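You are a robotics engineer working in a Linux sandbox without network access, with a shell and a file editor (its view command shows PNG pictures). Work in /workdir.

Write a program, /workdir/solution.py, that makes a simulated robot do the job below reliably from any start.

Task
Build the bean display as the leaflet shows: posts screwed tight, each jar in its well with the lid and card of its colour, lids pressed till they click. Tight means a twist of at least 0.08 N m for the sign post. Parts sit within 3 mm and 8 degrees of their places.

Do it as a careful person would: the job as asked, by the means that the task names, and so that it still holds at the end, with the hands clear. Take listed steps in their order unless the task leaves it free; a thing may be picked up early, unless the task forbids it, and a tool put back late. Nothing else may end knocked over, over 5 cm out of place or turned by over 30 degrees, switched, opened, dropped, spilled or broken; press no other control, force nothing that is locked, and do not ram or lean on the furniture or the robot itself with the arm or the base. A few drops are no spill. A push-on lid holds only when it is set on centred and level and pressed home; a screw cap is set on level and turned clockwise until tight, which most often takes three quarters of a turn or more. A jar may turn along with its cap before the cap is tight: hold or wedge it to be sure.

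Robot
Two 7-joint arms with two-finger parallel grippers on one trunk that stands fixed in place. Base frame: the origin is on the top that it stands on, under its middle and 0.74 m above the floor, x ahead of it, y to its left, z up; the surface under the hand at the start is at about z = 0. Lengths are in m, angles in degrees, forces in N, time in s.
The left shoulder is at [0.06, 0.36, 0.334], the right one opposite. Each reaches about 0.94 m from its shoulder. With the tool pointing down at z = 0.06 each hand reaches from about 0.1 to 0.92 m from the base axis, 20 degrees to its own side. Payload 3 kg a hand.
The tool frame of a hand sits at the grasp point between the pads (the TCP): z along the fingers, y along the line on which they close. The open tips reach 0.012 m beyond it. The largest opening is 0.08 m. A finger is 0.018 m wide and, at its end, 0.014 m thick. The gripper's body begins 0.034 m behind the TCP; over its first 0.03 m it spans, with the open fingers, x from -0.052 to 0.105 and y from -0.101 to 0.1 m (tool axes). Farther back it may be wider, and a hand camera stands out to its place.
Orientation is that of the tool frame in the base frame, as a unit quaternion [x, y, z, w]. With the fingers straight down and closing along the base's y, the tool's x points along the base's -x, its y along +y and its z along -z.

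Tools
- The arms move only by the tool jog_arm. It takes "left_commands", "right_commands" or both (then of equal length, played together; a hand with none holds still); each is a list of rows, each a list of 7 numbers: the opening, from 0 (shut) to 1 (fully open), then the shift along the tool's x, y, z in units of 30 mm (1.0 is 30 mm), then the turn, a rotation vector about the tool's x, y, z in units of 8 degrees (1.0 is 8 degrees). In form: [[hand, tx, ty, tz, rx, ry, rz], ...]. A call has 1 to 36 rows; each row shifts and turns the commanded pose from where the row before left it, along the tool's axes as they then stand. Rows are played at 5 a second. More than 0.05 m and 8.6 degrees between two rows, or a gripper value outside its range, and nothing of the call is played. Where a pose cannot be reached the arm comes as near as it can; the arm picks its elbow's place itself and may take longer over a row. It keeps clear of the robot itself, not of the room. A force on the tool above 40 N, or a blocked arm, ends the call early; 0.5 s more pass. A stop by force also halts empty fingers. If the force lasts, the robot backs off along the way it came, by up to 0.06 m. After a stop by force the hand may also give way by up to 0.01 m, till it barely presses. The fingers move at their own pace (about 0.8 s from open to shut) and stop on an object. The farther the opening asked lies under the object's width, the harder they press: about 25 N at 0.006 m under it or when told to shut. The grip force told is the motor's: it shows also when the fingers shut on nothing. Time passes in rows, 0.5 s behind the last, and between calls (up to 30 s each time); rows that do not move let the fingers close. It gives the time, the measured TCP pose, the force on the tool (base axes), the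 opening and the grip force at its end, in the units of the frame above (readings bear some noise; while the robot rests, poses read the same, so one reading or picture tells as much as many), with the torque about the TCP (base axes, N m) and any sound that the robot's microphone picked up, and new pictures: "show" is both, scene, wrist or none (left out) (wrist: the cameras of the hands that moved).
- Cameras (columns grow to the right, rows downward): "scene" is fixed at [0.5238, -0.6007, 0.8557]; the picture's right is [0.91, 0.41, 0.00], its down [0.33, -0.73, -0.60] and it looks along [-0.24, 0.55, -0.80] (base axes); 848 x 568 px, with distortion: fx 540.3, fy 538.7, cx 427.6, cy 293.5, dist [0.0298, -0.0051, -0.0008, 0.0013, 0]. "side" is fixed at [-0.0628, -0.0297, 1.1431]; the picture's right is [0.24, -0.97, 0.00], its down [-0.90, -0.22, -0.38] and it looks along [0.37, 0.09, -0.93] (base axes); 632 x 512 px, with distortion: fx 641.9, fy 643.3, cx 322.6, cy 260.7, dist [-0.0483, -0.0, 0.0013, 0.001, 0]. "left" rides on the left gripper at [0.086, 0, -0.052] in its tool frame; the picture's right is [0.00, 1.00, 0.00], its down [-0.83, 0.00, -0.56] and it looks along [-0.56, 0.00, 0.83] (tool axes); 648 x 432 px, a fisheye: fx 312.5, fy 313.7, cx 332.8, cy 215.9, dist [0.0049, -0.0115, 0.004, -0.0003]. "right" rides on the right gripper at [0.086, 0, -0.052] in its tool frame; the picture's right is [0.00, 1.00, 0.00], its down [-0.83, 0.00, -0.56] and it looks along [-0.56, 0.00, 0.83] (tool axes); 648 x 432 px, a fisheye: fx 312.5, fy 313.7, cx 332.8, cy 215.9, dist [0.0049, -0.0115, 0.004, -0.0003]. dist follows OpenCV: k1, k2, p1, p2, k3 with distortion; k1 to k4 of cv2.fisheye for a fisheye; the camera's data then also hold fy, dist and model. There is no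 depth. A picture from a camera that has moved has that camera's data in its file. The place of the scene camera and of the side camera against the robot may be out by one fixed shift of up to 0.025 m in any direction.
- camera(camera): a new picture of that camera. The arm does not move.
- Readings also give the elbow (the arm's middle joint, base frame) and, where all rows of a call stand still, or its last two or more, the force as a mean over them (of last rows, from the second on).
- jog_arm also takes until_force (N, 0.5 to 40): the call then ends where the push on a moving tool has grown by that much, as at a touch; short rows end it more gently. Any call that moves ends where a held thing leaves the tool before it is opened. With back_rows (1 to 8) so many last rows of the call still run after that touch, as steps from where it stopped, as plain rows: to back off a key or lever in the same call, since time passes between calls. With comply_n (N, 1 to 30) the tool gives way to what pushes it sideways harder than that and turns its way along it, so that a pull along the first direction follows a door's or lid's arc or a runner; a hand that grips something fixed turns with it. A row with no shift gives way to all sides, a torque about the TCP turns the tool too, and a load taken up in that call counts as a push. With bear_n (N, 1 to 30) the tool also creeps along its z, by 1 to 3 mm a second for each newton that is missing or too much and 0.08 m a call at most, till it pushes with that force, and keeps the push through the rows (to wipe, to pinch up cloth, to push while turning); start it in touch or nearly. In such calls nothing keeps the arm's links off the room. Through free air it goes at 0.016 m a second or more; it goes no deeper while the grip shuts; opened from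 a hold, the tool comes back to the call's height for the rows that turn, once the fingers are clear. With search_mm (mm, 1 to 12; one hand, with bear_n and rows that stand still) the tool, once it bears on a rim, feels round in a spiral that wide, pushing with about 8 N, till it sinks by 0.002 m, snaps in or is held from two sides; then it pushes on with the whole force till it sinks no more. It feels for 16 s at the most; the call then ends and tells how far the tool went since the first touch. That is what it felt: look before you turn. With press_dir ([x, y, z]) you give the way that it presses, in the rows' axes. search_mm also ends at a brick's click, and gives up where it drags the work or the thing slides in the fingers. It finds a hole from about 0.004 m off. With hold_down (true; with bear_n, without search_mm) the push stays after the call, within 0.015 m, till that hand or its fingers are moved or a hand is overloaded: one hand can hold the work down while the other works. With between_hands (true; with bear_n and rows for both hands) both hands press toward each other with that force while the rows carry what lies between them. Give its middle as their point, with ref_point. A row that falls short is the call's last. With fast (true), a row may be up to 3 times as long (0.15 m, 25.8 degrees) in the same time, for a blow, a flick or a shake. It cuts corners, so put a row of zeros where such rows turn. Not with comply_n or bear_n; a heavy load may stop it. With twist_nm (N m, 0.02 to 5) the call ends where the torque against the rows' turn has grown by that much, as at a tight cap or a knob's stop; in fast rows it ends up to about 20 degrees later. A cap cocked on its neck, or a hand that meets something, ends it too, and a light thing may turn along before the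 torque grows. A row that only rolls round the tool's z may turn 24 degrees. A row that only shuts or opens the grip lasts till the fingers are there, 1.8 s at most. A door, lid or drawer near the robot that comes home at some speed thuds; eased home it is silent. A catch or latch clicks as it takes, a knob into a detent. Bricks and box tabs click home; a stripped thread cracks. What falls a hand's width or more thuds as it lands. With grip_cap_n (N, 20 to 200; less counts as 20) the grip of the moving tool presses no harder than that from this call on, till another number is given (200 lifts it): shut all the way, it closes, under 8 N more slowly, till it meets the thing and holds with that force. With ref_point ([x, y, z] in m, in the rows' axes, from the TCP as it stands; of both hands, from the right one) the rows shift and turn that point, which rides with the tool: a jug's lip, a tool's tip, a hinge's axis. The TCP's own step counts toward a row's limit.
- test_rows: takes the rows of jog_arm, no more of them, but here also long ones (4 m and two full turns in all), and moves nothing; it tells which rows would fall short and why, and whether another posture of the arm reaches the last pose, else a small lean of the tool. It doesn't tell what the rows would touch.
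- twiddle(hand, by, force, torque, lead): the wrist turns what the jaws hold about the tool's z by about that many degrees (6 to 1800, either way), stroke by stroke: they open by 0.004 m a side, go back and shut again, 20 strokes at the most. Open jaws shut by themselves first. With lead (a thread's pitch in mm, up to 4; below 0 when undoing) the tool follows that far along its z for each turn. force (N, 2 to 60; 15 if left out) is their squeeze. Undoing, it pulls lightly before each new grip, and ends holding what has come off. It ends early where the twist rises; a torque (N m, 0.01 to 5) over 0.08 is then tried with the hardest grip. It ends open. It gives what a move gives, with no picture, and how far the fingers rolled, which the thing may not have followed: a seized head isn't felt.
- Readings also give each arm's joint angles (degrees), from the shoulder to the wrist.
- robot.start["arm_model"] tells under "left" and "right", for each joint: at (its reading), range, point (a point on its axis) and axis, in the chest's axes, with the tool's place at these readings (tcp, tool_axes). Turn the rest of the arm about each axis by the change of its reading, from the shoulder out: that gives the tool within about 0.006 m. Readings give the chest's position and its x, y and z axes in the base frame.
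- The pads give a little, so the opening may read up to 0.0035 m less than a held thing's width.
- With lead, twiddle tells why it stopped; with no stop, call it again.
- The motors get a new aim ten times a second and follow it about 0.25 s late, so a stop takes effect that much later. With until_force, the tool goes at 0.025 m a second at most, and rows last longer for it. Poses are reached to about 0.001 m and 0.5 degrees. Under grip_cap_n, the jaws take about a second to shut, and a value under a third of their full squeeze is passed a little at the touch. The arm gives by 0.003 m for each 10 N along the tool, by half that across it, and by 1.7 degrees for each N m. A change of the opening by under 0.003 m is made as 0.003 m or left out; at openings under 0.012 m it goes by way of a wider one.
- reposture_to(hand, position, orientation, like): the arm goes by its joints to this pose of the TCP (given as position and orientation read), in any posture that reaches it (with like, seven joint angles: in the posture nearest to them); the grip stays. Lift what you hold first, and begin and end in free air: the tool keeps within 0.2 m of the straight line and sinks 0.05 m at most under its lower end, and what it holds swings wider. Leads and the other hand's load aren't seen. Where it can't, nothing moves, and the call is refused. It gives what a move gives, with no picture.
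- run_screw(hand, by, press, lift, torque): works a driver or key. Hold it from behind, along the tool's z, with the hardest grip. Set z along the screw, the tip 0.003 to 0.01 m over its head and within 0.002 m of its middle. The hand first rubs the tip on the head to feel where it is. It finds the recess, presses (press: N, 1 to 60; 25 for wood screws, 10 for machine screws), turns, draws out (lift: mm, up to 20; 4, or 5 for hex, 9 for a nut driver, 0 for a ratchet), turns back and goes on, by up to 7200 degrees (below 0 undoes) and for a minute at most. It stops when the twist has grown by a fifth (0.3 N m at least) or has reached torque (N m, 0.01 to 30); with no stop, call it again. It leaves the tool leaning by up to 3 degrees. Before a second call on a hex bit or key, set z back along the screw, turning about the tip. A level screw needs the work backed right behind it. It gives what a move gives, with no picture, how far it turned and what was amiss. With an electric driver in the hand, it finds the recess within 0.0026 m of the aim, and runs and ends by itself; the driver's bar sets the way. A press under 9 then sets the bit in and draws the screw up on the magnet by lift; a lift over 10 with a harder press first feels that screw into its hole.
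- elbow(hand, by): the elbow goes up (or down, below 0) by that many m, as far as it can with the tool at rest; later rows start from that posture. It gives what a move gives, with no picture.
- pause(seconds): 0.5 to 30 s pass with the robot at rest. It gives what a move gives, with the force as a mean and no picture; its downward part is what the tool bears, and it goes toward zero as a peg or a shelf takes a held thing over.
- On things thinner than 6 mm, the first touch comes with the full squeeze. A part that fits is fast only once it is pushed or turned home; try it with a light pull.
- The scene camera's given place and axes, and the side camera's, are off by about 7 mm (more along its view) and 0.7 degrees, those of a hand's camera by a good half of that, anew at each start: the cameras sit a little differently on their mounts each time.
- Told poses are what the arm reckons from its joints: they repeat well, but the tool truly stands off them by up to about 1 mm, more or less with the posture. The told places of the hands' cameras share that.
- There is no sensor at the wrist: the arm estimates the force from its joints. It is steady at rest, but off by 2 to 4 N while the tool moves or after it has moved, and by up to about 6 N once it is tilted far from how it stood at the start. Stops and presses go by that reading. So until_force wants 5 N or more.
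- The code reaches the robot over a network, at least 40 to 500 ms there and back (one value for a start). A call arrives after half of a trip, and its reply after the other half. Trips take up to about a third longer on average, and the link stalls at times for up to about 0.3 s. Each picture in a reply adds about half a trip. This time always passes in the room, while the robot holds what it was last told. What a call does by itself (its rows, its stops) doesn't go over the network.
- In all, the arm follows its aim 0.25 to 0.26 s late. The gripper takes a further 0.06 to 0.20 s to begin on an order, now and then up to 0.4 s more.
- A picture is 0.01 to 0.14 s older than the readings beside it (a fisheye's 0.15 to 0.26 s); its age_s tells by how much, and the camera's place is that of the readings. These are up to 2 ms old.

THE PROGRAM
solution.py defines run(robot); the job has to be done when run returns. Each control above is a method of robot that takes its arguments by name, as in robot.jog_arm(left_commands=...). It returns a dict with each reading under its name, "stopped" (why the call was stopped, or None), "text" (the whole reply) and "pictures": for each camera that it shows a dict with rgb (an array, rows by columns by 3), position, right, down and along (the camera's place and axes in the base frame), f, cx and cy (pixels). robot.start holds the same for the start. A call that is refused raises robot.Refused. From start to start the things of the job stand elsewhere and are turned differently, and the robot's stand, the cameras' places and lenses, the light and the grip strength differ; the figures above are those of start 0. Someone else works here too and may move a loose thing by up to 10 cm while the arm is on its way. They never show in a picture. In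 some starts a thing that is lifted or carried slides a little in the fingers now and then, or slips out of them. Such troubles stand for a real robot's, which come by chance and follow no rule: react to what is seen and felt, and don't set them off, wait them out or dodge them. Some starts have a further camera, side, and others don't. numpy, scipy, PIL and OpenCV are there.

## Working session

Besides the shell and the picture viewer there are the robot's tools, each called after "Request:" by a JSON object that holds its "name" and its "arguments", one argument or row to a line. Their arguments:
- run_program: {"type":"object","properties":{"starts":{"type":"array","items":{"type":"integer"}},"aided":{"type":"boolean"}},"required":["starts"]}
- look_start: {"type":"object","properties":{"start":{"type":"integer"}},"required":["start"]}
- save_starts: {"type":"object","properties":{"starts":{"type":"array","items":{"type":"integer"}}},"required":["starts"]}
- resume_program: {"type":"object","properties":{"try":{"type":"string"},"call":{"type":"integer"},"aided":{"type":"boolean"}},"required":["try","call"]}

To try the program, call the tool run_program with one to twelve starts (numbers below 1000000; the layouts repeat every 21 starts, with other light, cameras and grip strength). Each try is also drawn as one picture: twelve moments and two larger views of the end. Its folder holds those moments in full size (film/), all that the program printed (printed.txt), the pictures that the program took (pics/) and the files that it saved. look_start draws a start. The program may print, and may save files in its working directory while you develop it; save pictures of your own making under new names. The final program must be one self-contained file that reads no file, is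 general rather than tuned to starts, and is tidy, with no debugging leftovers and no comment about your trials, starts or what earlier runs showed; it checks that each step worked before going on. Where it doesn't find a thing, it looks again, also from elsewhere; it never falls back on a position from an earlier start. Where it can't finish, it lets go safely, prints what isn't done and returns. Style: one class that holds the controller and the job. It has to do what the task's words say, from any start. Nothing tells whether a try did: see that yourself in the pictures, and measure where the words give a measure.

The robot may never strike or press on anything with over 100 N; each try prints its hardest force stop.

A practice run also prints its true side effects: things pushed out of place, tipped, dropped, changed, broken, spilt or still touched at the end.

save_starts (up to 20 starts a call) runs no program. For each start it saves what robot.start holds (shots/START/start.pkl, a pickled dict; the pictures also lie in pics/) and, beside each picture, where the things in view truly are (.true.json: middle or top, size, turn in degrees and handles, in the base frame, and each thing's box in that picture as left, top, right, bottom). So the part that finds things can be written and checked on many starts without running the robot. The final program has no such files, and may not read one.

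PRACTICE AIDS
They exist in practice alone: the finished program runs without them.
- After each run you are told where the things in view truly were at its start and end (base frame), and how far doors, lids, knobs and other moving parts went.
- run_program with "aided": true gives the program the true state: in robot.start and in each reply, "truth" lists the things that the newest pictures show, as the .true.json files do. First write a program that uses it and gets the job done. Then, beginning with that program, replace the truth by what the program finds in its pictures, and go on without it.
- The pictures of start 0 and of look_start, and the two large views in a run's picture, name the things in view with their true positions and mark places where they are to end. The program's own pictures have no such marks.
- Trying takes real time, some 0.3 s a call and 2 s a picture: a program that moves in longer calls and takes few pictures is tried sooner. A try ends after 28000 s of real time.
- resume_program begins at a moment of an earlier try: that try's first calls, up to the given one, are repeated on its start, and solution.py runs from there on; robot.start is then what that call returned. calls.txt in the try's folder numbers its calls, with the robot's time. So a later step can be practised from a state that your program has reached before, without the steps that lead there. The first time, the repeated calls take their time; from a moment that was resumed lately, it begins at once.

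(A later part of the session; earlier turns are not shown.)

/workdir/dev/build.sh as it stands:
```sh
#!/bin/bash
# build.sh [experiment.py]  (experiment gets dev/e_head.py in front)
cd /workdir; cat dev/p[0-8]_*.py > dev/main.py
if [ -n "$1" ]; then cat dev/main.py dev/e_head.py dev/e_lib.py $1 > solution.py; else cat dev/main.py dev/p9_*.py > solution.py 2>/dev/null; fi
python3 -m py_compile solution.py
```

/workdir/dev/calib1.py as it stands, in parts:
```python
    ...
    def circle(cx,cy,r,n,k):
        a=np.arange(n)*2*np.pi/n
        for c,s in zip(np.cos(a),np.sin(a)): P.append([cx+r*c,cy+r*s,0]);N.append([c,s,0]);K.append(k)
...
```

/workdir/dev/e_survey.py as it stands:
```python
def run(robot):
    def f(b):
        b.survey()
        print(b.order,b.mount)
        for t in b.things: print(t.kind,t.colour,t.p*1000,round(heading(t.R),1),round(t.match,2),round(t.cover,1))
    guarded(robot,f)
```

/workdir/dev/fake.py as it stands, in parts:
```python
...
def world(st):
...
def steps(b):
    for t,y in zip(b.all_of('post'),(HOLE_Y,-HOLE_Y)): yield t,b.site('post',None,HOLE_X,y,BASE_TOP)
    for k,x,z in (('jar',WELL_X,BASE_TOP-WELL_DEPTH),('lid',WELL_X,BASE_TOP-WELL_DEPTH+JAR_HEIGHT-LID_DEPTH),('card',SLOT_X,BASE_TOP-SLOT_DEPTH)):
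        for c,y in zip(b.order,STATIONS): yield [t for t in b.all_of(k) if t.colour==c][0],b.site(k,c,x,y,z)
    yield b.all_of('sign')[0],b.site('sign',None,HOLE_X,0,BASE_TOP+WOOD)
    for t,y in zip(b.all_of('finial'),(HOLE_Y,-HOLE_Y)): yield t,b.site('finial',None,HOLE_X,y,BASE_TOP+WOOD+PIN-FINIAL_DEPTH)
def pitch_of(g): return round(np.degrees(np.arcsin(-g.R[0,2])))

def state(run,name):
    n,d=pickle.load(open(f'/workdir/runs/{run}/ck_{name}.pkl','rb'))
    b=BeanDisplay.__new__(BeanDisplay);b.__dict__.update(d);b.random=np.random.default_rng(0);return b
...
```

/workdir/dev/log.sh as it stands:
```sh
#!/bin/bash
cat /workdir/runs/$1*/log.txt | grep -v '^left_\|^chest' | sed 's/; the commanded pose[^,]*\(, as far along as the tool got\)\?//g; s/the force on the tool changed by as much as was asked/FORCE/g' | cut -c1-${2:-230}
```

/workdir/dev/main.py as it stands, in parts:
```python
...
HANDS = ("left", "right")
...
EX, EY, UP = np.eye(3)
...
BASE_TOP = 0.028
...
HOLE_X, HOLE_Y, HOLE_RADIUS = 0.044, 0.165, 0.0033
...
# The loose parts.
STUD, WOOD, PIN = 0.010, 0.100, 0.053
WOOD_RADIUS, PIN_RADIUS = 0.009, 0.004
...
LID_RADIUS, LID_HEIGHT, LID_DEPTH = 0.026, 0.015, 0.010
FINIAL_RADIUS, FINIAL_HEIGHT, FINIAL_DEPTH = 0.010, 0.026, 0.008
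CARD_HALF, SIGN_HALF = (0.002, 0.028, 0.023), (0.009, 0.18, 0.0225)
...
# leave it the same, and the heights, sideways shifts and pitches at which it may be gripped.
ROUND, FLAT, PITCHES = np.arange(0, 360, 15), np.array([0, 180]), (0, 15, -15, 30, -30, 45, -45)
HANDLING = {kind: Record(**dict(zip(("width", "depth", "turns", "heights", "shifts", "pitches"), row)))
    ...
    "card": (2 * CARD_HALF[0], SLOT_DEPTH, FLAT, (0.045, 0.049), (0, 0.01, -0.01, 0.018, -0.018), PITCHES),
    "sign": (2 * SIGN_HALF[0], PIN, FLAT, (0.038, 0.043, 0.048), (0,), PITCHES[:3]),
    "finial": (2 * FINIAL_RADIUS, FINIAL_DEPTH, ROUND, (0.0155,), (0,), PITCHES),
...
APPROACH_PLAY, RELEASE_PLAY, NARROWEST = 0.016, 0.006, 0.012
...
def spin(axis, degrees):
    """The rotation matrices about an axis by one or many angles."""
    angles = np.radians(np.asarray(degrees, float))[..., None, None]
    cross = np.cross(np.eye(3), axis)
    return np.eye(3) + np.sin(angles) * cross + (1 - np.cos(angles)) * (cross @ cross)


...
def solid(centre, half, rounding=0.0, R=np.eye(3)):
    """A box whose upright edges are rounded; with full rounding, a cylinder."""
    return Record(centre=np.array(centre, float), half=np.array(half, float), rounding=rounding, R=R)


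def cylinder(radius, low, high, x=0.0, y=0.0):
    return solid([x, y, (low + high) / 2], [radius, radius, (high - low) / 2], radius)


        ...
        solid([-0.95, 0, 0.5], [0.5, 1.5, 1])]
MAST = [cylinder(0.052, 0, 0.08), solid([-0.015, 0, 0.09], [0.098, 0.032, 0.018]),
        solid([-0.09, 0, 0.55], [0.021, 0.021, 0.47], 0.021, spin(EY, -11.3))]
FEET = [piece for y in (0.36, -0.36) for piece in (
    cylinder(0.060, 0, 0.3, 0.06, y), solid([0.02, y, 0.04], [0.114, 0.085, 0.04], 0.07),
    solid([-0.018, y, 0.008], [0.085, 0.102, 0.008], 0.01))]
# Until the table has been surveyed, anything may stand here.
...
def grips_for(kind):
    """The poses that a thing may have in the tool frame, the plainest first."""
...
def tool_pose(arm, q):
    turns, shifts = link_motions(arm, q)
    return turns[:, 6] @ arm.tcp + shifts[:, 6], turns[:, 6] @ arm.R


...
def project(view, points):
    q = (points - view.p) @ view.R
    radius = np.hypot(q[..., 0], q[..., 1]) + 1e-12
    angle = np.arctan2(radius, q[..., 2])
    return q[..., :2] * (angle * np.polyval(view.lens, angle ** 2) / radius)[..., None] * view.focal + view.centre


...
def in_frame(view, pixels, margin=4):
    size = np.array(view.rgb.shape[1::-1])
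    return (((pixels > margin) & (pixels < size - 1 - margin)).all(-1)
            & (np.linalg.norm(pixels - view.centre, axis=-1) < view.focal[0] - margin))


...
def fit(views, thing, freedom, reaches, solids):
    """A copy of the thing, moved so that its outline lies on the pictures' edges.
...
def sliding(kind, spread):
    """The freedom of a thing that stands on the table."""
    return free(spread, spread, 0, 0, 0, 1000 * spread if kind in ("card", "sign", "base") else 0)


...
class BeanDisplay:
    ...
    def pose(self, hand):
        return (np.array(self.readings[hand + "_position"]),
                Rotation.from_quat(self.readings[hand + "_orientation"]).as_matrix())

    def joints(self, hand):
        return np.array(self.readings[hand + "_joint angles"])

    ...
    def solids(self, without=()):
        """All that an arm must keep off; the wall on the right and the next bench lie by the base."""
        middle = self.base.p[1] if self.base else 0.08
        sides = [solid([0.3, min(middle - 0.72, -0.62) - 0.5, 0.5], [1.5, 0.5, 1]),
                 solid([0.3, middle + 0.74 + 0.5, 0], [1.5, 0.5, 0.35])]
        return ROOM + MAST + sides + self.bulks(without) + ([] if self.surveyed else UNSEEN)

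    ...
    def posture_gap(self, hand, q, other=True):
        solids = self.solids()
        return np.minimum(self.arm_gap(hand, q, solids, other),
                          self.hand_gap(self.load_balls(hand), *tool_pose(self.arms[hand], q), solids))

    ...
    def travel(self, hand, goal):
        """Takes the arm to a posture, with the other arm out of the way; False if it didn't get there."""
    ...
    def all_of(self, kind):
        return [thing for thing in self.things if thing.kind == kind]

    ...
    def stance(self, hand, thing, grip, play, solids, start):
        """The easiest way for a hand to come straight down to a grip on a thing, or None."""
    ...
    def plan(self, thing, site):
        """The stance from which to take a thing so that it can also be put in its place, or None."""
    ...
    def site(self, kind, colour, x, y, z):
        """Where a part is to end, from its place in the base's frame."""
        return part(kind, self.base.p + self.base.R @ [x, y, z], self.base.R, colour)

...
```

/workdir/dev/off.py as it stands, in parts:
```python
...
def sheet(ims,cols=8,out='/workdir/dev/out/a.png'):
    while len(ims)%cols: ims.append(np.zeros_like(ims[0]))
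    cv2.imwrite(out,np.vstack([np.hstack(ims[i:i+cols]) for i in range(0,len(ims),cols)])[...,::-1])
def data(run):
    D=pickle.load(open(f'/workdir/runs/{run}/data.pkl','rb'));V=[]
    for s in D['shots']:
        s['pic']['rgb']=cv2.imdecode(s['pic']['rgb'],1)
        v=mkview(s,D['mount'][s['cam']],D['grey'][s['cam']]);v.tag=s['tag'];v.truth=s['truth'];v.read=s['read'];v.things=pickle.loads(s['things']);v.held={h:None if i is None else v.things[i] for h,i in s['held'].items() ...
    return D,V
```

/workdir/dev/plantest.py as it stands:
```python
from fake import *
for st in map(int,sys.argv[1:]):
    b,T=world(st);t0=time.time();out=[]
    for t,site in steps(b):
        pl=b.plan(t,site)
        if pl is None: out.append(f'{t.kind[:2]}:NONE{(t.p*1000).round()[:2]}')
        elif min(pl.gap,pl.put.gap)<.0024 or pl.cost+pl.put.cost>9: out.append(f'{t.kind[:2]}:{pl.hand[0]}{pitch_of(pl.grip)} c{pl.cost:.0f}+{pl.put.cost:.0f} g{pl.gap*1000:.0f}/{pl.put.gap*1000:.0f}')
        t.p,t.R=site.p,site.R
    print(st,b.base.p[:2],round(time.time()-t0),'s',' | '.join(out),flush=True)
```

Request:
{"name": "resume_program", "arguments": {
  "try": "014_start13",
  "call": 289
}}

```text
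start 13: the program ran to its end; ended at 808 s after 32 calls; force stops 0; side effects: none; picture: runs/015_start13/film.png
truly, at the start (base frame, m): house blend jar middle [0.509, 0.275, 0.031], turned -98.0 degrees; house blend card middle [0.31, -0.359, 0.028], turned -90.0 degrees; highland coffee jar middle [0.089, -0.038, 0.031], turned 169.0 degrees; highland coffee card middle [0.31, -0.279, 0.028], turned -90.0 degrees; filter coffee jar middle [0.319, 0.236, 0.031], turned -143.0 degrees; filter coffee card middle [0.366, -0.359, 0.028], turned -90.0 degrees; valley coffee jar middle [0.066, 0.187, 0.031], turned -122.0 degrees; valley coffee card middle [0.366, -0.279, 0.028], turned -90.0 degrees; brass finial middle [0.485, 0.022, 0.013], turned 95.0 degrees; brass finial middle [0.206, 0.257, 0.013], turned 137.0 degrees; header sign middle [0.387, -0.034, 0.023], turned -91.0 degrees; jar lid middle [0.491, -0.339, 0.008], turned -136.0 degrees; jar lid middle [0.451, -0.082, 0.008], turned -129.0 degrees; jar lid middle [0.217, -0.303, 0.008], turned -55.0 degrees; jar lid middle [0.277, -0.502, 0.008], turned -155.0 degrees; sign post middle [0.41, 0.268, 0.09], turned -81.0 degrees
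truly, at the end (base frame, m): house blend jar middle [0.26, 0.106, 0.045], turned -65.0 degrees; house blend card middle [0.209, 0.105, 0.037], turned -91.0 degrees; highland coffee jar middle [0.089, -0.038, 0.031], turned 169.0 degrees; filter coffee jar middle [0.259, -0.062, 0.045], turned -158.0 degrees; filter coffee card middle [0.207, -0.062, 0.037], turned 90.0 degrees; valley coffee jar middle [0.066, 0.187, 0.031], turned -122.0 degrees; valley coffee card middle [0.366, -0.279, 0.028], turned -90.0 degrees; brass finial middle [0.485, 0.022, 0.013], turned 95.0 degrees; brass finial middle [0.206, 0.257, 0.013], turned 137.0 degrees; header sign middle [0.299, -0.021, 0.146], turned -91.0 degrees; jar lid middle [0.26, 0.106, 0.074], turned 28.0 degrees; jar lid middle [0.451, -0.082, 0.008], turned -129.0 degrees; jar lid middle [0.259, -0.062, 0.074], turned -23.0 degrees; jar lid middle [0.277, -0.502, 0.008], turned -155.0 degrees; sign post middle [0.3, 0.144, 0.1], turned -84.0 degrees; post holder middle [0.414, 0.239, 0.009], turned -81.0 degrees
KeyError: None
13 pics; cpu 6
```

```bash
cd /workdir && dev/log.sh 015
```

```text
base [0.1 0.4 0. ] -0.699524620369036 0.906192996813094 0.3617021276595745
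reg [ 0.6 -0.2  0.5]
  load 0.72 cover 0.57 shift [-0.1 -0.2  0.6] turn [ 0.35  0.01 -0.  ] doubt [0.2 0.5 0.8] [0.29 0.18 0.05]
target [298.9 -20.1 165.8]
  [294] in tcp [299.1 -20.1 211.2] F [-1.2  0.   1.5] M [0.04, -0.35, -0.27] w 0.018 grip 32.0
  [297] down tcp [298.8 -19.2 163.2] F [-0.3 -0.5  1.6] M [0.04, -0.14, -0.35] w 0.018 grip 31.8
  thing at [298.4 -20.5 125.7] site [298.4 -21.4 128.3]
  [300] open tcp [298.8 -19.2 163.2] F [-0.4 -0.4  2.9] M [0.0, -0.1, -0.33] w 0.0239 grip 0.1
  seen after [ 0.2 -0.  -2.2] [-0.29 -0.01 -0.18] 0.51 0.41
== ckpt sign call 303
finial None right False pitch 0
  [307] lifted tcp [299.1 -19.2 223.3] F [-2.6 -1.  -0.2] M [-0.04, -0.47, -0.29] w 0.036 grip 0.1
  moved by [-0.  -0.5  0. ] 0.8670747459024097
finial None right False pitch 0
  [312] lifted tcp [227.1 257.3 232.1] F [-1.2 -0.4  1.8] M [-0.13, -0.21, -0.04] w 0.036 grip 0.1
  moved by [0.1 0.2 0. ] 0.8541661567686217
finial None right False pitch 0
  [318] lifted tcp [205.3 173.8 216.5] F [-0.6  1.7  2.1] M [-0.25, -0.18, -0.3] w 0.036 grip 0.1
  moved by [-0.  0.  0.] 0.8438297215210677
Traceback (most recent call last):
  File "solution.py", line 1226, in resumed
    try: f(b)
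         ~^^^
  File "solution.py", line 1286, in f
    (p,R),put=hover(b,h,site,pin,gap=.012);print('target',mm(p));ckpt(b,f'finhover{int(y>0)}')
              ~~~~~^^^^^^^^^^^^^^^^^^^^^^^
  File "solution.py", line 1239, in hover
    thing=b.held[hand];how=HANDLING[thing.kind]
          ~~~~~~^^^^^^
KeyError: None
```

```bash
cd /workdir
cat > dev/t.py <<'E'
from fake import *
b=state('015_start13','sign')
fin=sorted(b.all_of('finial'),key=lambda t:-t.p[1])[0];site=b.site('finial',None,HOLE_X,HOLE_Y,BASE_TOP+WOOD+PIN-FINIAL_DEPTH)
st=b.plan(fin,site);print(st.hand,st.above,st.cost,st.gap)
for h in HANDS: print(h,b.joints(h),b.pose(h)[0],b.posture_gap(h,b.joints(h)[None]))
def hop(hand,q):
    print(' ',hand,q,tool_pose(b.arms[hand],q[None])[0],b.posture_gap(hand,q[None]))
    b.readings[hand+'_joint angles']=q;p,R=tool_pose(b.arms[hand],q[None]);b.readings[hand+'_position']=p[0];b.readings[hand+'_orientation']=Rotation.from_matrix(R[0]).as_quat();return True
b.hop=hop
fw=b.find_way
def f2(h,g):
    t=time.time();r=fw(h,g);print('find',h,g,r is not None,b.posture_gap(h,g[None]),round(time.time()-t,1));return r
b.find_way=f2
b.opening[st.hand]=.036
print(b.travel(st.hand,st.above))
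E
python3 dev/t.py; tail -22 runs/015_start13/calls.txt | tr '\n' ' '
```

```text
right [ 76.74  35.36  -0.   107.92  -0.    36.73 -28.25] 1.9191581834395606 0.0035000000000000053
left [ 40.  -45.9   0.5 163.2   0.3  62.5 -19.9] [0.29 0.17 0.3 ] [-0.]
right [ 55.9  -6.3   2.  141.3  -9.2  58.5 -25.6] [ 0.3  -0.02  0.22] [-0.]
find left [ 20. -35.   0.  95.   0.  85.   0.] True [0.05] 0.3
  left [ 31.41 -47.11  -3.24 142.24  -2.37  84.07 -31.09] [[0.33 0.22 0.45]] [0.05]
  left [ 22.82 -48.33  -6.98 121.27  -5.03 105.65 -42.27] [[0.32 0.32 0.59]] [0.05]
  left [ 20. -35.   0.  95.   0.  85.   0.] [[0.41 0.23 0.78]] [0.05]
find right [ 76.74  35.36  -0.   107.92  -0.    36.73 -28.25] False [-0.01] 0.0
find right [ 76.74  35.36  -0.   107.92  -0.    36.73 -28.25] False [-0.01] 0.0
find right [ 76.74  35.36  -0.   107.92  -0.    36.73 -28.25] False [-0.01] 0.0
False
300 769.3 s jog_arm 301 770.8 s jog_arm 302 772.0 s jog_arm 303 773.1 s jog_arm 304 775.7 s jog_arm 305 777.4 s reposture_to 306 779.0 s reposture_to 307 780.9 s reposture_to 308 783.2 s reposture_to 309 785.1 s jog_arm 310 788.0 s reposture_to 311 789.1 s jog_arm 312 791.5 s jog_arm 313 793.0 s reposture_to 314 794.3 s reposture_to 315 795.4 s jog_arm 316 798.4 s reposture_to 317 799.5 s jog_arm 318 802.0 s jog_arm 319 803.3 s jog_arm 320 806.2 s reposture_to 321 807.4 s jog_arm 
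```

```bash
cd /workdir && cat > dev/t.py <<'E'
from fake import *
V=data('014_start13')[1]+data('012_start13')[1]+data('013_start13')[1]
c=np.array([.03,0,.06])
W=sorted([v for v in V if in_frame(v,project(v,c[None]),40)[0]],key=lambda v:np.linalg.norm(v.p-c))
U=[]
for v in W:
    if all(np.linalg.norm(v.p-u.p)>.07 for u in U): U.append(v)
U=U[:6];ims=[]
def wire(v,solids,M):
    out=[]
    for s in solids:
        r=s.rounding;pts=[]
        for k,(sx,sy) in enumerate(((1,1),(-1,1),(-1,-1),(1,-1))):
            a=np.radians(np.linspace(0,90,8)+90*k);pts+=list(np.c_[sx*(s.half[0]-r)+r*np.cos(a),sy*(s.half[1]-r)+r*np.sin(a)])
        ring=np.array(pts);ring=np.vstack([np.linspace(u,w,max(1,int(np.linalg.norm(u-w)/.004)),endpoint=False) for u,w in zip(ring,np.roll(ring,-1,0))])
        for z in (-1,1): out.append((z,project(v,np.c_[ring,np.full(len(ring),z*s.half[2])]@s.R.T+s.centre)@M[:,:2].T+M[:,2]))
    return out
for v in U:
    c0=project(v,c);d=np.linalg.norm(v.p-c);r=.1*312/d;px=520;sc=px/(2*r);M=np.array([[sc,0,px/2-c0[0]*sc],[0,sc,px/2-c0[1]*sc]])
    im=cv2.warpAffine((255*np.clip(v.rgb/200,0,1)**.6).astype(np.uint8),M,(px,px),flags=cv2.INTER_CUBIC)
    for z,uv in wire(v,MAST[:2],M):
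        for u in uv: cv2.circle(im,tuple(u.astype(int)),1,(0,255,255) if z>0 else (255,0,255),-1)
    cv2.putText(im,str((v.p*1000).round()),(3,15),0,.5,(255,255,0));ims.append(im)
sheet(ims,3)
E
python3 dev/t.py
```

```text
(no output)
```

View /workdir/dev/out/a.png

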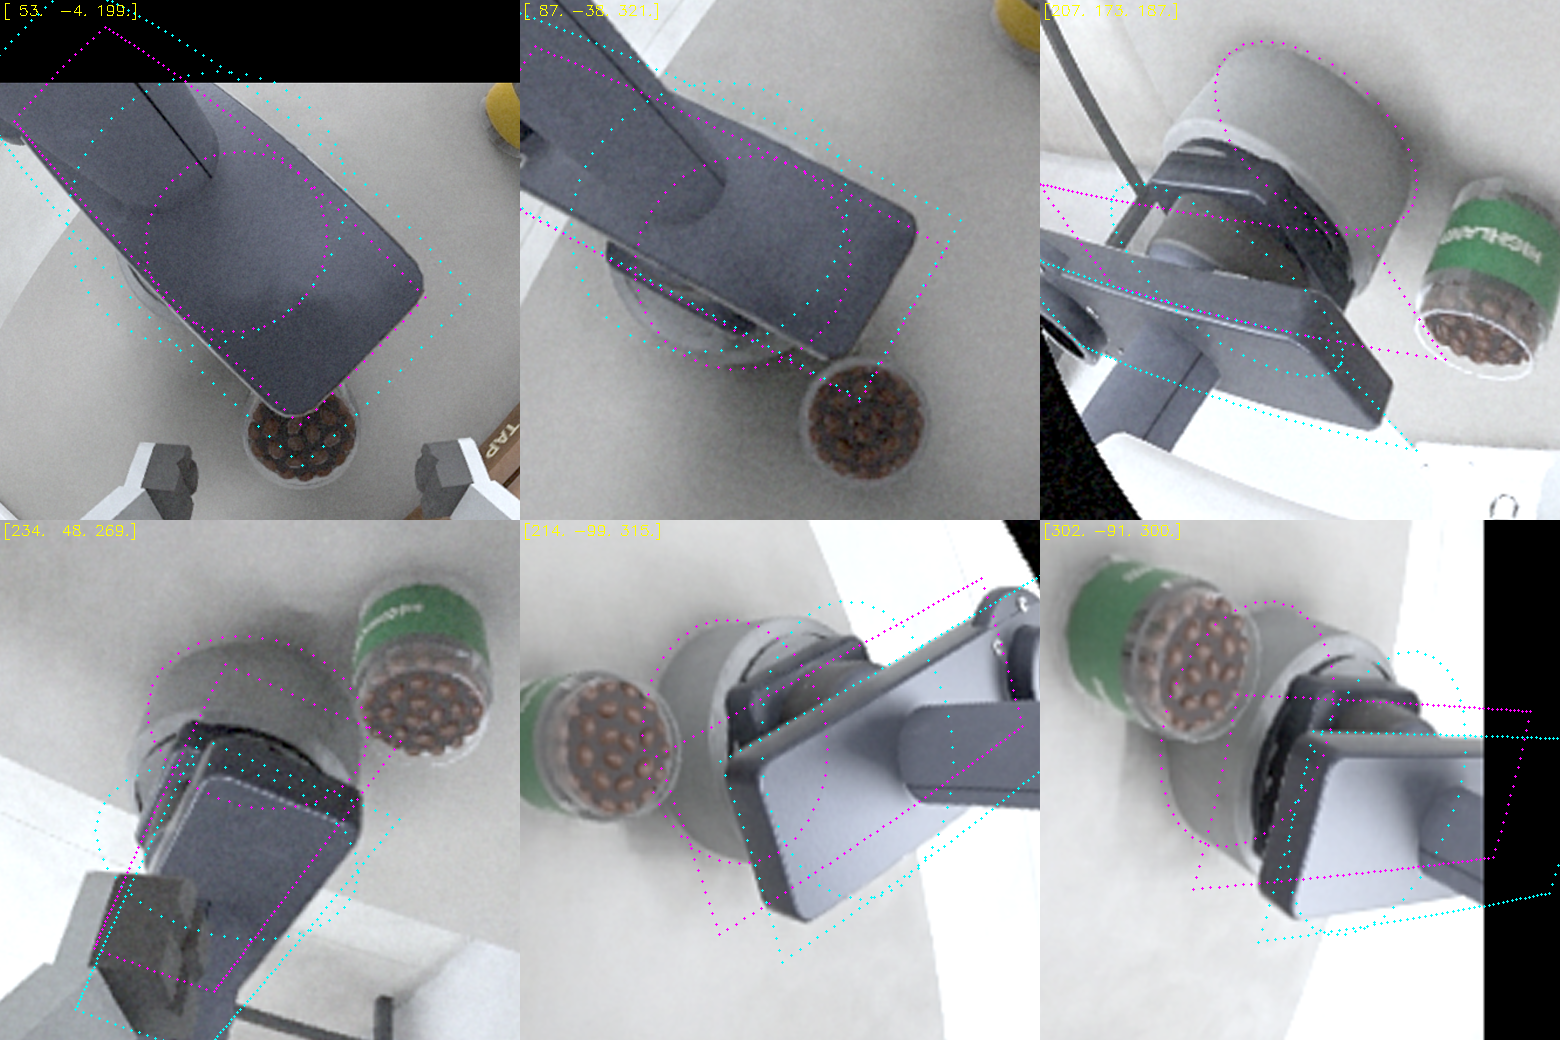

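```bash
cd /workdir && cat >> dev/t.py <<'E'
def Mof(v):
    c0=project(v,c);d=np.linalg.norm(v.p-c);r=.1*312/d;px=520;sc=px/(2*r);return sc,px/2-c0*sc
def tri(obs):
    def f(x): return np.concatenate([project(U[i],x)*Mof(U[i])[0]+Mof(U[i])[1]-u for i,u in obs.items()])
    r=least_squares(f,[.07,0,.1]);return (r.x*1000).round(1),np.abs(r.fun).max().round(1)
print('A',tri({0:(428,280),1:(398,218),3:(197,252),4:(286,405),5:(255,400)}))
print('B',tri({0:(292,425),1:(318,360),3:(365,298),4:(240,252),5:(282,235)}))
print('B low',tri({3:(365,272),4:(203,245),5:(257,218)}))
print('pole front',tri({0:(212,177),1:(205,200),4:(378,235),5:(378,295)}))
# post shoulder
import main
for run,idx in (('010_start13',[-5,-4,-2,-1]),('012_start13',[3,4])):
  VV=data(run)[1]
  ims=[]
for v in [data('010_start13')[1][i] for i in (-5,-2)]+[data('012_start13')[1][4],data('014_start13')[1][-10]]:
    t=min([t for t in v.things if t.kind=='post'],key=lambda t:np.linalg.norm(t.p+.1*UP-v.p-.12*v.R[:,2]))
    t=fit([v],t,sliding('post',.002),(5,3,2),[])
    cc=t.p+.097*UP;c0=project(v,cc);d=np.linalg.norm(v.p-cc);r=.02*312/d;px=390;sc=px/(2*r);M=np.array([[sc,0,px/2-c0[0]*sc],[0,sc,px/2-c0[1]*sc]])
    im=cv2.warpAffine((255*np.clip(v.rgb/200,0,1)**.6).astype(np.uint8),M,(px,px),flags=cv2.INTER_CUBIC)
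    for z,col in ((.095,(0,255,255)),(.1,(255,0,255))):
        for rr in (.009,.004):
            for u in project(v,t.p+spin(UP,np.arange(0,360,10))@[rr,0,z]): cv2.circle(im,tuple((M@np.r_[u,1]).astype(int)),1,col,-1)
    ims.append(im)
sheet(ims,4)
E
python3 dev/t.py
```

```text
A (array([ 70.9,  26.1, 108.7]), np.float64(8.5))
B (array([ 72.7, -24.7, 105.8]), np.float64(9.9))
B low (array([ 71.9, -25. ,  90.8]), np.float64(1.9))
pole front (array([  8.7,   1.6, 100.3]), np.float64(14.4))
```

View /workdir/dev/out/a.png

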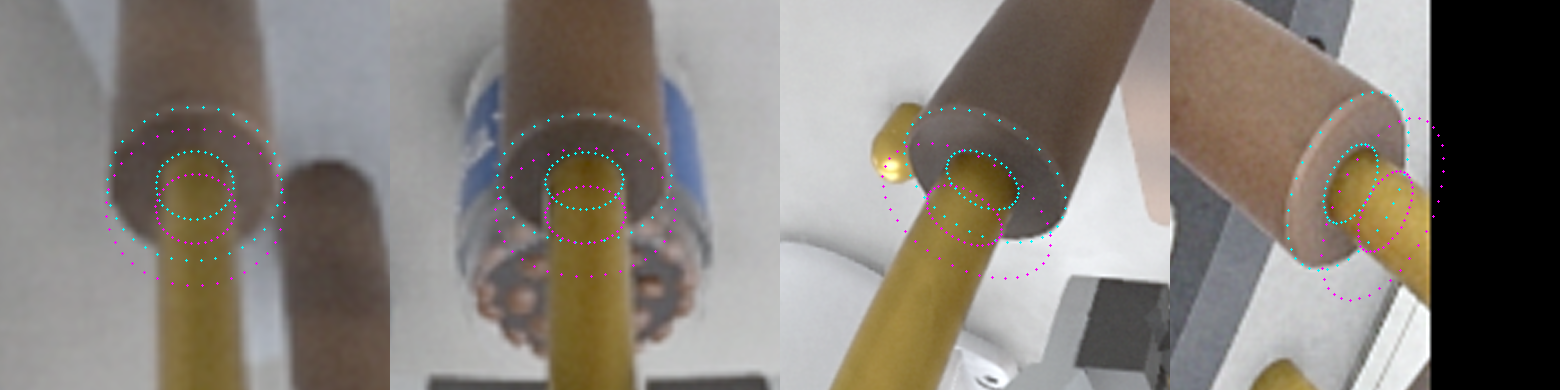

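```bash
cd /workdir && python3 - <<'E'
s=open('dev/p1_geom.py').read()
s=s.replace('STUD, WOOD, PIN = 0.010, 0.100, 0.053','STUD, WOOD, PIN = 0.010, 0.095, 0.058')
s=s.replace('FINIAL_DEPTH = 0.010, 0.026, 0.008','FINIAL_DEPTH = 0.010, 0.026, 0.013')
s=s.replace('''MAST = [cylinder(0.052, 0, 0.08), solid([-0.015, 0, 0.09], [0.098, 0.032, 0.018]),''','''MAST = [cylinder(0.052, 0, 0.07), cylinder(0.04, 0, 0.09), solid([-0.02, 0, 0.096], [0.094, 0.028, 0.013], 0.005),''')
s=s.replace('''cylinder(0.060, 0, 0.3, 0.06, y), solid''','''cylinder(0.060, 0, 0.3, 0.06, y), cylinder(0.085, 0.25, 0.42, 0.06, y),
    solid''').replace(''', 0.07),
    solid([-0.018''',''', 0.07), solid([-0.018''')
s=s.replace('(0.038, 0.043, 0.048), (0,), PITCHES[:3])','(0.038, 0.044, 0.0495), (0, 0.01, -0.01, 0.02, -0.02), PITCHES[:3])')
s=s.replace('(0, 15, -15, 30, -30, 45, -45)','(0, 15, -15, 30, -30, 45, -45, 60)')
open('dev/p1_geom.py','w').write(s)
E
dev/build.sh dev/e_survey.py; grep -n -A4 '^FEET' dev/main.py
cat > dev/why.py <<'E'
from fake import *
def why(st,kind,n):
    b,T=world(st);i=0
    for t,site in steps(b):
        if t.kind==kind:
            if i==n:
                print(st,kind,t.p*1000,site.p*1000)
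                for nm,x,play,sol in (('take',t,APPROACH_PLAY,b.solids()),('put',site,RELEASE_PLAY,b.solids([t]))):
                    for h in HANDS:
                        S=[(g,b.stance(h,x,g,play,sol,b.joints(h))) for g in grips_for(kind)];S=[(g,s) for g,s in S if s]
                        print('   ',nm,h,len(S),' '.join(f'{-pitch_of(g)}:c{s.cost:.1f}g{s.gap*1000:.0f}' for g,s in S[:6]))
                return
            i+=1
        t.p,t.R=site.p,site.R
if __name__=='__main__':
  for a in sys.argv[1:]:
    st,k,n=a.split(',');why(int(st),k,int(n))
E
export OMP_NUM_THREADS=1 OPENBLAS_NUM_THREADS=1; (python3 dev/plantest.py 1 2 3 4 5 6 7 8 9 > /tmp/a.txt &  python3 dev/plantest.py 10 11 12 14 15 17 19 > /tmp/b.txt; wait); cat /tmp/a.txt /tmp/b.txt
```

```text
201:FEET = [piece for y in (0.36, -0.36) for piece in (
202-    cylinder(0.060, 0, 0.3, 0.06, y), cylinder(0.085, 0.25, 0.42, 0.06, y),
203-    solid([0.02, y, 0.04], [0.114, 0.085, 0.04], 0.07), solid([-0.018, y, 0.008], [0.085, 0.102, 0.008], 0.01))]
204-# Until the table has been surveyed, anything may stand here.
205-UNSEEN = [solid([0.35, 0, 0.09], [0.4, 0.9, 0.09]), solid([0.67, 0, 0.135], [0.1, 0.9, 0.135])]
1 [ 0.26 -0.12] 38 s li:r-15 c8+6 g3/4 | fi:NONE[86. 21.]
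2 [ 0.26 -0.17] 39 s ca:NONE[ 332. -413.]
3 [ 0.2  -0.12] 40 s li:r-30 c4+5 g3/4 | ca:NONE[ 289. -499.] | ca:r30 c3+7 g8/3 | ca:NONE[ 352. -425.] | fi:NONE[ 94. -82.]
4 [ 0.26 -0.17] 36 s ca:NONE[ 334. -441.]
5 [ 0.26 -0.17] 35 s ca:NONE[ 385. -412.]
6 [ 0.26 -0.17] 36 s li:r-45 c4+7 g4/4 | ca:NONE[ 354. -425.]
7 [ 0.26 -0.17] 36 s ca:NONE[ 457. -447.]
8 [ 0.26 -0.02] 36 s 
9 [ 0.2  -0.02] 36 s ca:r30 c9+7 g1/3 | ca:r-30 c6+4 g8/3
10 [ 0.26 -0.07] 40 s ca:r-45 c1+10 g8/1 | ca:r-30 c6+4 g8/3
11 [0.26 0.13] 45 s po:NONE[385. 461.] | fi:NONE[151. 226.]
12 [ 0.26 -0.17] 36 s ca:NONE[ 364. -447.] | fi:NONE[78. 48.]
14 [ 0.26 -0.07] 37 s ja:NONE[298.  77.] | ca:r-45 c1+10 g8/1
15 [0.26 0.13] 39 s po:NONE[421. 407.]
17 [ 0.26 -0.02] 38 s ca:r-30 c5+4 g8/3
19 [0.26 0.03] 38 s 
```

```bash
cd /workdir && export OMP_NUM_THREADS=1 OPENBLAS_NUM_THREADS=1; (python3 dev/why.py 1,finial,1 3,finial,1 11,finial,0 11,finial,1 12,finial,0 12,finial,1 11,post,0 15,post,0 > /tmp/a.txt & python3 dev/why.py 14,jar,0 14,jar,1  4,card,3 3,card,0 7,card,2 7,card,3 > /tmp/b.txt; wait); cat /tmp/a.txt /tmp/b.txt; python3 - <<'E'
import sys;sys.path.insert(0,'/workdir/dev')
from fake import *
b,T=world(14)
for t in b.things:
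    if np.linalg.norm(t.p-[.298,.077,0])<.2: print(t.kind,t.colour,t.p*1000)
E
```

```text
1 finial [86. 21.  0.] [ 299. -285.  168.]
    take left 0 
    take right 0 
    put left 8 0:c1.1g6 15:c1.4g6 -15:c1.2g6 30:c1.8g6 -30:c1.3g6 45:c1.8g6
    put right 7 15:c2.8g3 -15:c3.1g3 30:c1.5g6 -30:c2.1g3 45:c1.3g6 -45:c2.0g4
3 finial [281. 349.   0.] [ 249. -285.  168.]
    take left 6 0:c4.2g4 15:c4.2g3 -15:c3.9g3 30:c2.2g3 -30:c2.6g3 45:c1.9g4
    take right 6 0:c2.3g4 15:c2.3g3 -15:c2.3g3 30:c2.2g3 -30:c2.1g3 45:c2.2g4
    put left 8 0:c1.6g5 15:c2.0g6 -15:c1.4g6 30:c1.8g6 -30:c1.4g6 45:c1.8g6
    put right 5 30:c2.3g3 -30:c2.6g3 45:c1.5g6 -45:c2.1g4 60:c1.8g4
11 finial [403. 220.   0.] [299. 295. 168.]
    take left 5 15:c2.1g3 -15:c2.4g3 30:c2.0g3 -30:c2.8g3 45:c2.0g4
    take right 5 15:c2.0g3 -15:c2.3g3 30:c1.9g3 -30:c2.7g3 45:c2.0g4
    put left 7 15:c2.8g3 -15:c3.3g3 30:c1.5g5 -30:c2.1g3 45:c1.3g6 -45:c2.0g4
    put right 8 0:c1.1g6 15:c1.4g6 -15:c1.2g6 30:c1.8g6 -30:c1.3g6 45:c1.8g6
11 finial [151. 226.   0.] [299. -35. 168.]
    take left 0 
    take right 0 
    put left 8 0:c1.1g6 15:c1.2g6 -15:c1.3g6 30:c1.2g6 -30:c1.6g5 45:c1.2g6
    put right 8 0:c1.2g6 15:c1.2g6 -15:c1.3g6 30:c1.2g6 -30:c1.6g6 45:c1.2g6
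12 finial [78. 48.  0.] [299.  -5. 168.]
    take left 0 
    take right 0 
    put left 8 0:c1.1g6 15:c1.2g6 -15:c1.3g6 30:c1.1g6 -30:c1.6g6 45:c1.1g6
    put right 8 0:c1.1g6 15:c1.2g6 -15:c1.3g6 30:c1.2g6 -30:c1.6g6 45:c1.2g6
12 finial [ 119. -145.    0.] [ 299. -335.  168.]
    take left 6 0:c2.3g4 15:c2.1g3 -15:c3.2g3 30:c2.9g3 -30:c4.0g3 45:c3.3g4
    take right 4 0:c4.4g4 -15:c6.1g3 30:c4.4g3 -30:c6.2g3
    put left 8 0:c1.3g6 15:c1.8g5 -15:c1.2g6 30:c1.6g6 -30:c1.2g6 45:c1.8g6
    put right 6 15:c3.1g3 30:c1.8g3 -30:c2.1g3 45:c1.4g6 -45:c1.9g4 60:c1.5g5
11 post [385. 461.  18.] [299. 295.  28.]
    take left 1 0:c0.7g8
    take right 0 
    put left 0 
    put right 1 0:c0.1g20
15 post [421. 407.  18.] [299. 295.  28.]
    take left 1 0:c0.4g8
    take right 0 
    put left 0 
    put right 1 0:c0.1g20
14 jar [459. 264.   0.] [259.  56.  14.]
    take left 7 0:c0.5g8 15:c0.5g8 -15:c0.6g8 30:c0.9g5 -30:c1.3g5 45:c1.7g3
    take right 7 0:c0.7g8 15:c0.7g8 -15:c0.6g8 30:c1.2g5 -30:c1.2g5 45:c2.1g3
    put left 8 0:c1.0g7 15:c0.8g12 -15:c2.4g7 30:c2.7g2 -30:c2.3g9 45:c1.1g10
    put right 8 0:c1.0g7 15:c0.7g12 -15:c1.0g8 30:c2.6g2 -30:c2.0g11 45:c1.5g10
14 jar [168. 101.   0.] [259. -28.  14.]
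    take left 5 0:c4.7g6 15:c1.5g8 -15:c3.4g6 30:c4.0g1 -30:c4.4g5
    take right 5 0:c0.7g8 15:c0.7g8 -15:c1.5g6 30:c2.3g5 -30:c3.8g1
    put left 8 0:c0.2g17 15:c0.1g16 -15:c0.3g12 30:c0.1g15 -30:c0.5g15 45:c0.1g15
    put right 8 0:c0.2g17 15:c0.2g12 -15:c0.5g16 30:c0.4g12 -30:c0.8g15 45:c0.5g15
4 card [ 334. -441.    5.] [ 208. -296.   14.]
    take left 4 15:c1.2g8 -15:c1.2g8 15:c1.2g8 -15:c1.1g8
    take right 70 0:c2.9g8 0:c2.7g8 0:c2.8g8 0:c2.9g8 0:c2.6g8 0:c2.7g8
    put left 2 30:c6.0g3 30:c4.4g3
    put right 0 
3 card [ 289. -499.    5.] [158.   6.  14.]
    take left 0 
    take right 79 0:c4.1g8 0:c4.2g8 0:c5.4g8 0:c4.4g8 0:c3.3g8 0:c3.5g8
    put left 0 
    put right 0 
7 card [ 436. -524.    5.] [ 208. -212.   14.]
    take left 0 
    take right 80 0:c0.6g8 0:c0.6g8 0:c0.6g8 0:c0.6g8 0:c0.6g8 0:c0.6g8
    put left 2 30:c6.3g3 30:c4.6g3
    put right 2 30:c6.5g3 30:c4.9g3
7 card [ 457. -447.    5.] [ 208. -296.   14.]
    take left 0 
    take right 75 0:c0.6g8 0:c0.6g8 0:c0.6g8 0:c0.6g8 0:c0.6g8 0:c0.6g8
    put left 2 30:c6.0g3 30:c4.4g3
    put right 0 
base None [255. -70.   0.]
jar green [168. 101.   0.]
jar blue [298.  77.   0.]
finial None [323. 238.   0.]
sign None [379. -91.   0.]
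post None [452.  71.  18.]
post None [459.31  11.45  18.  ]
holder None [455.66  41.22   0.  ]
```

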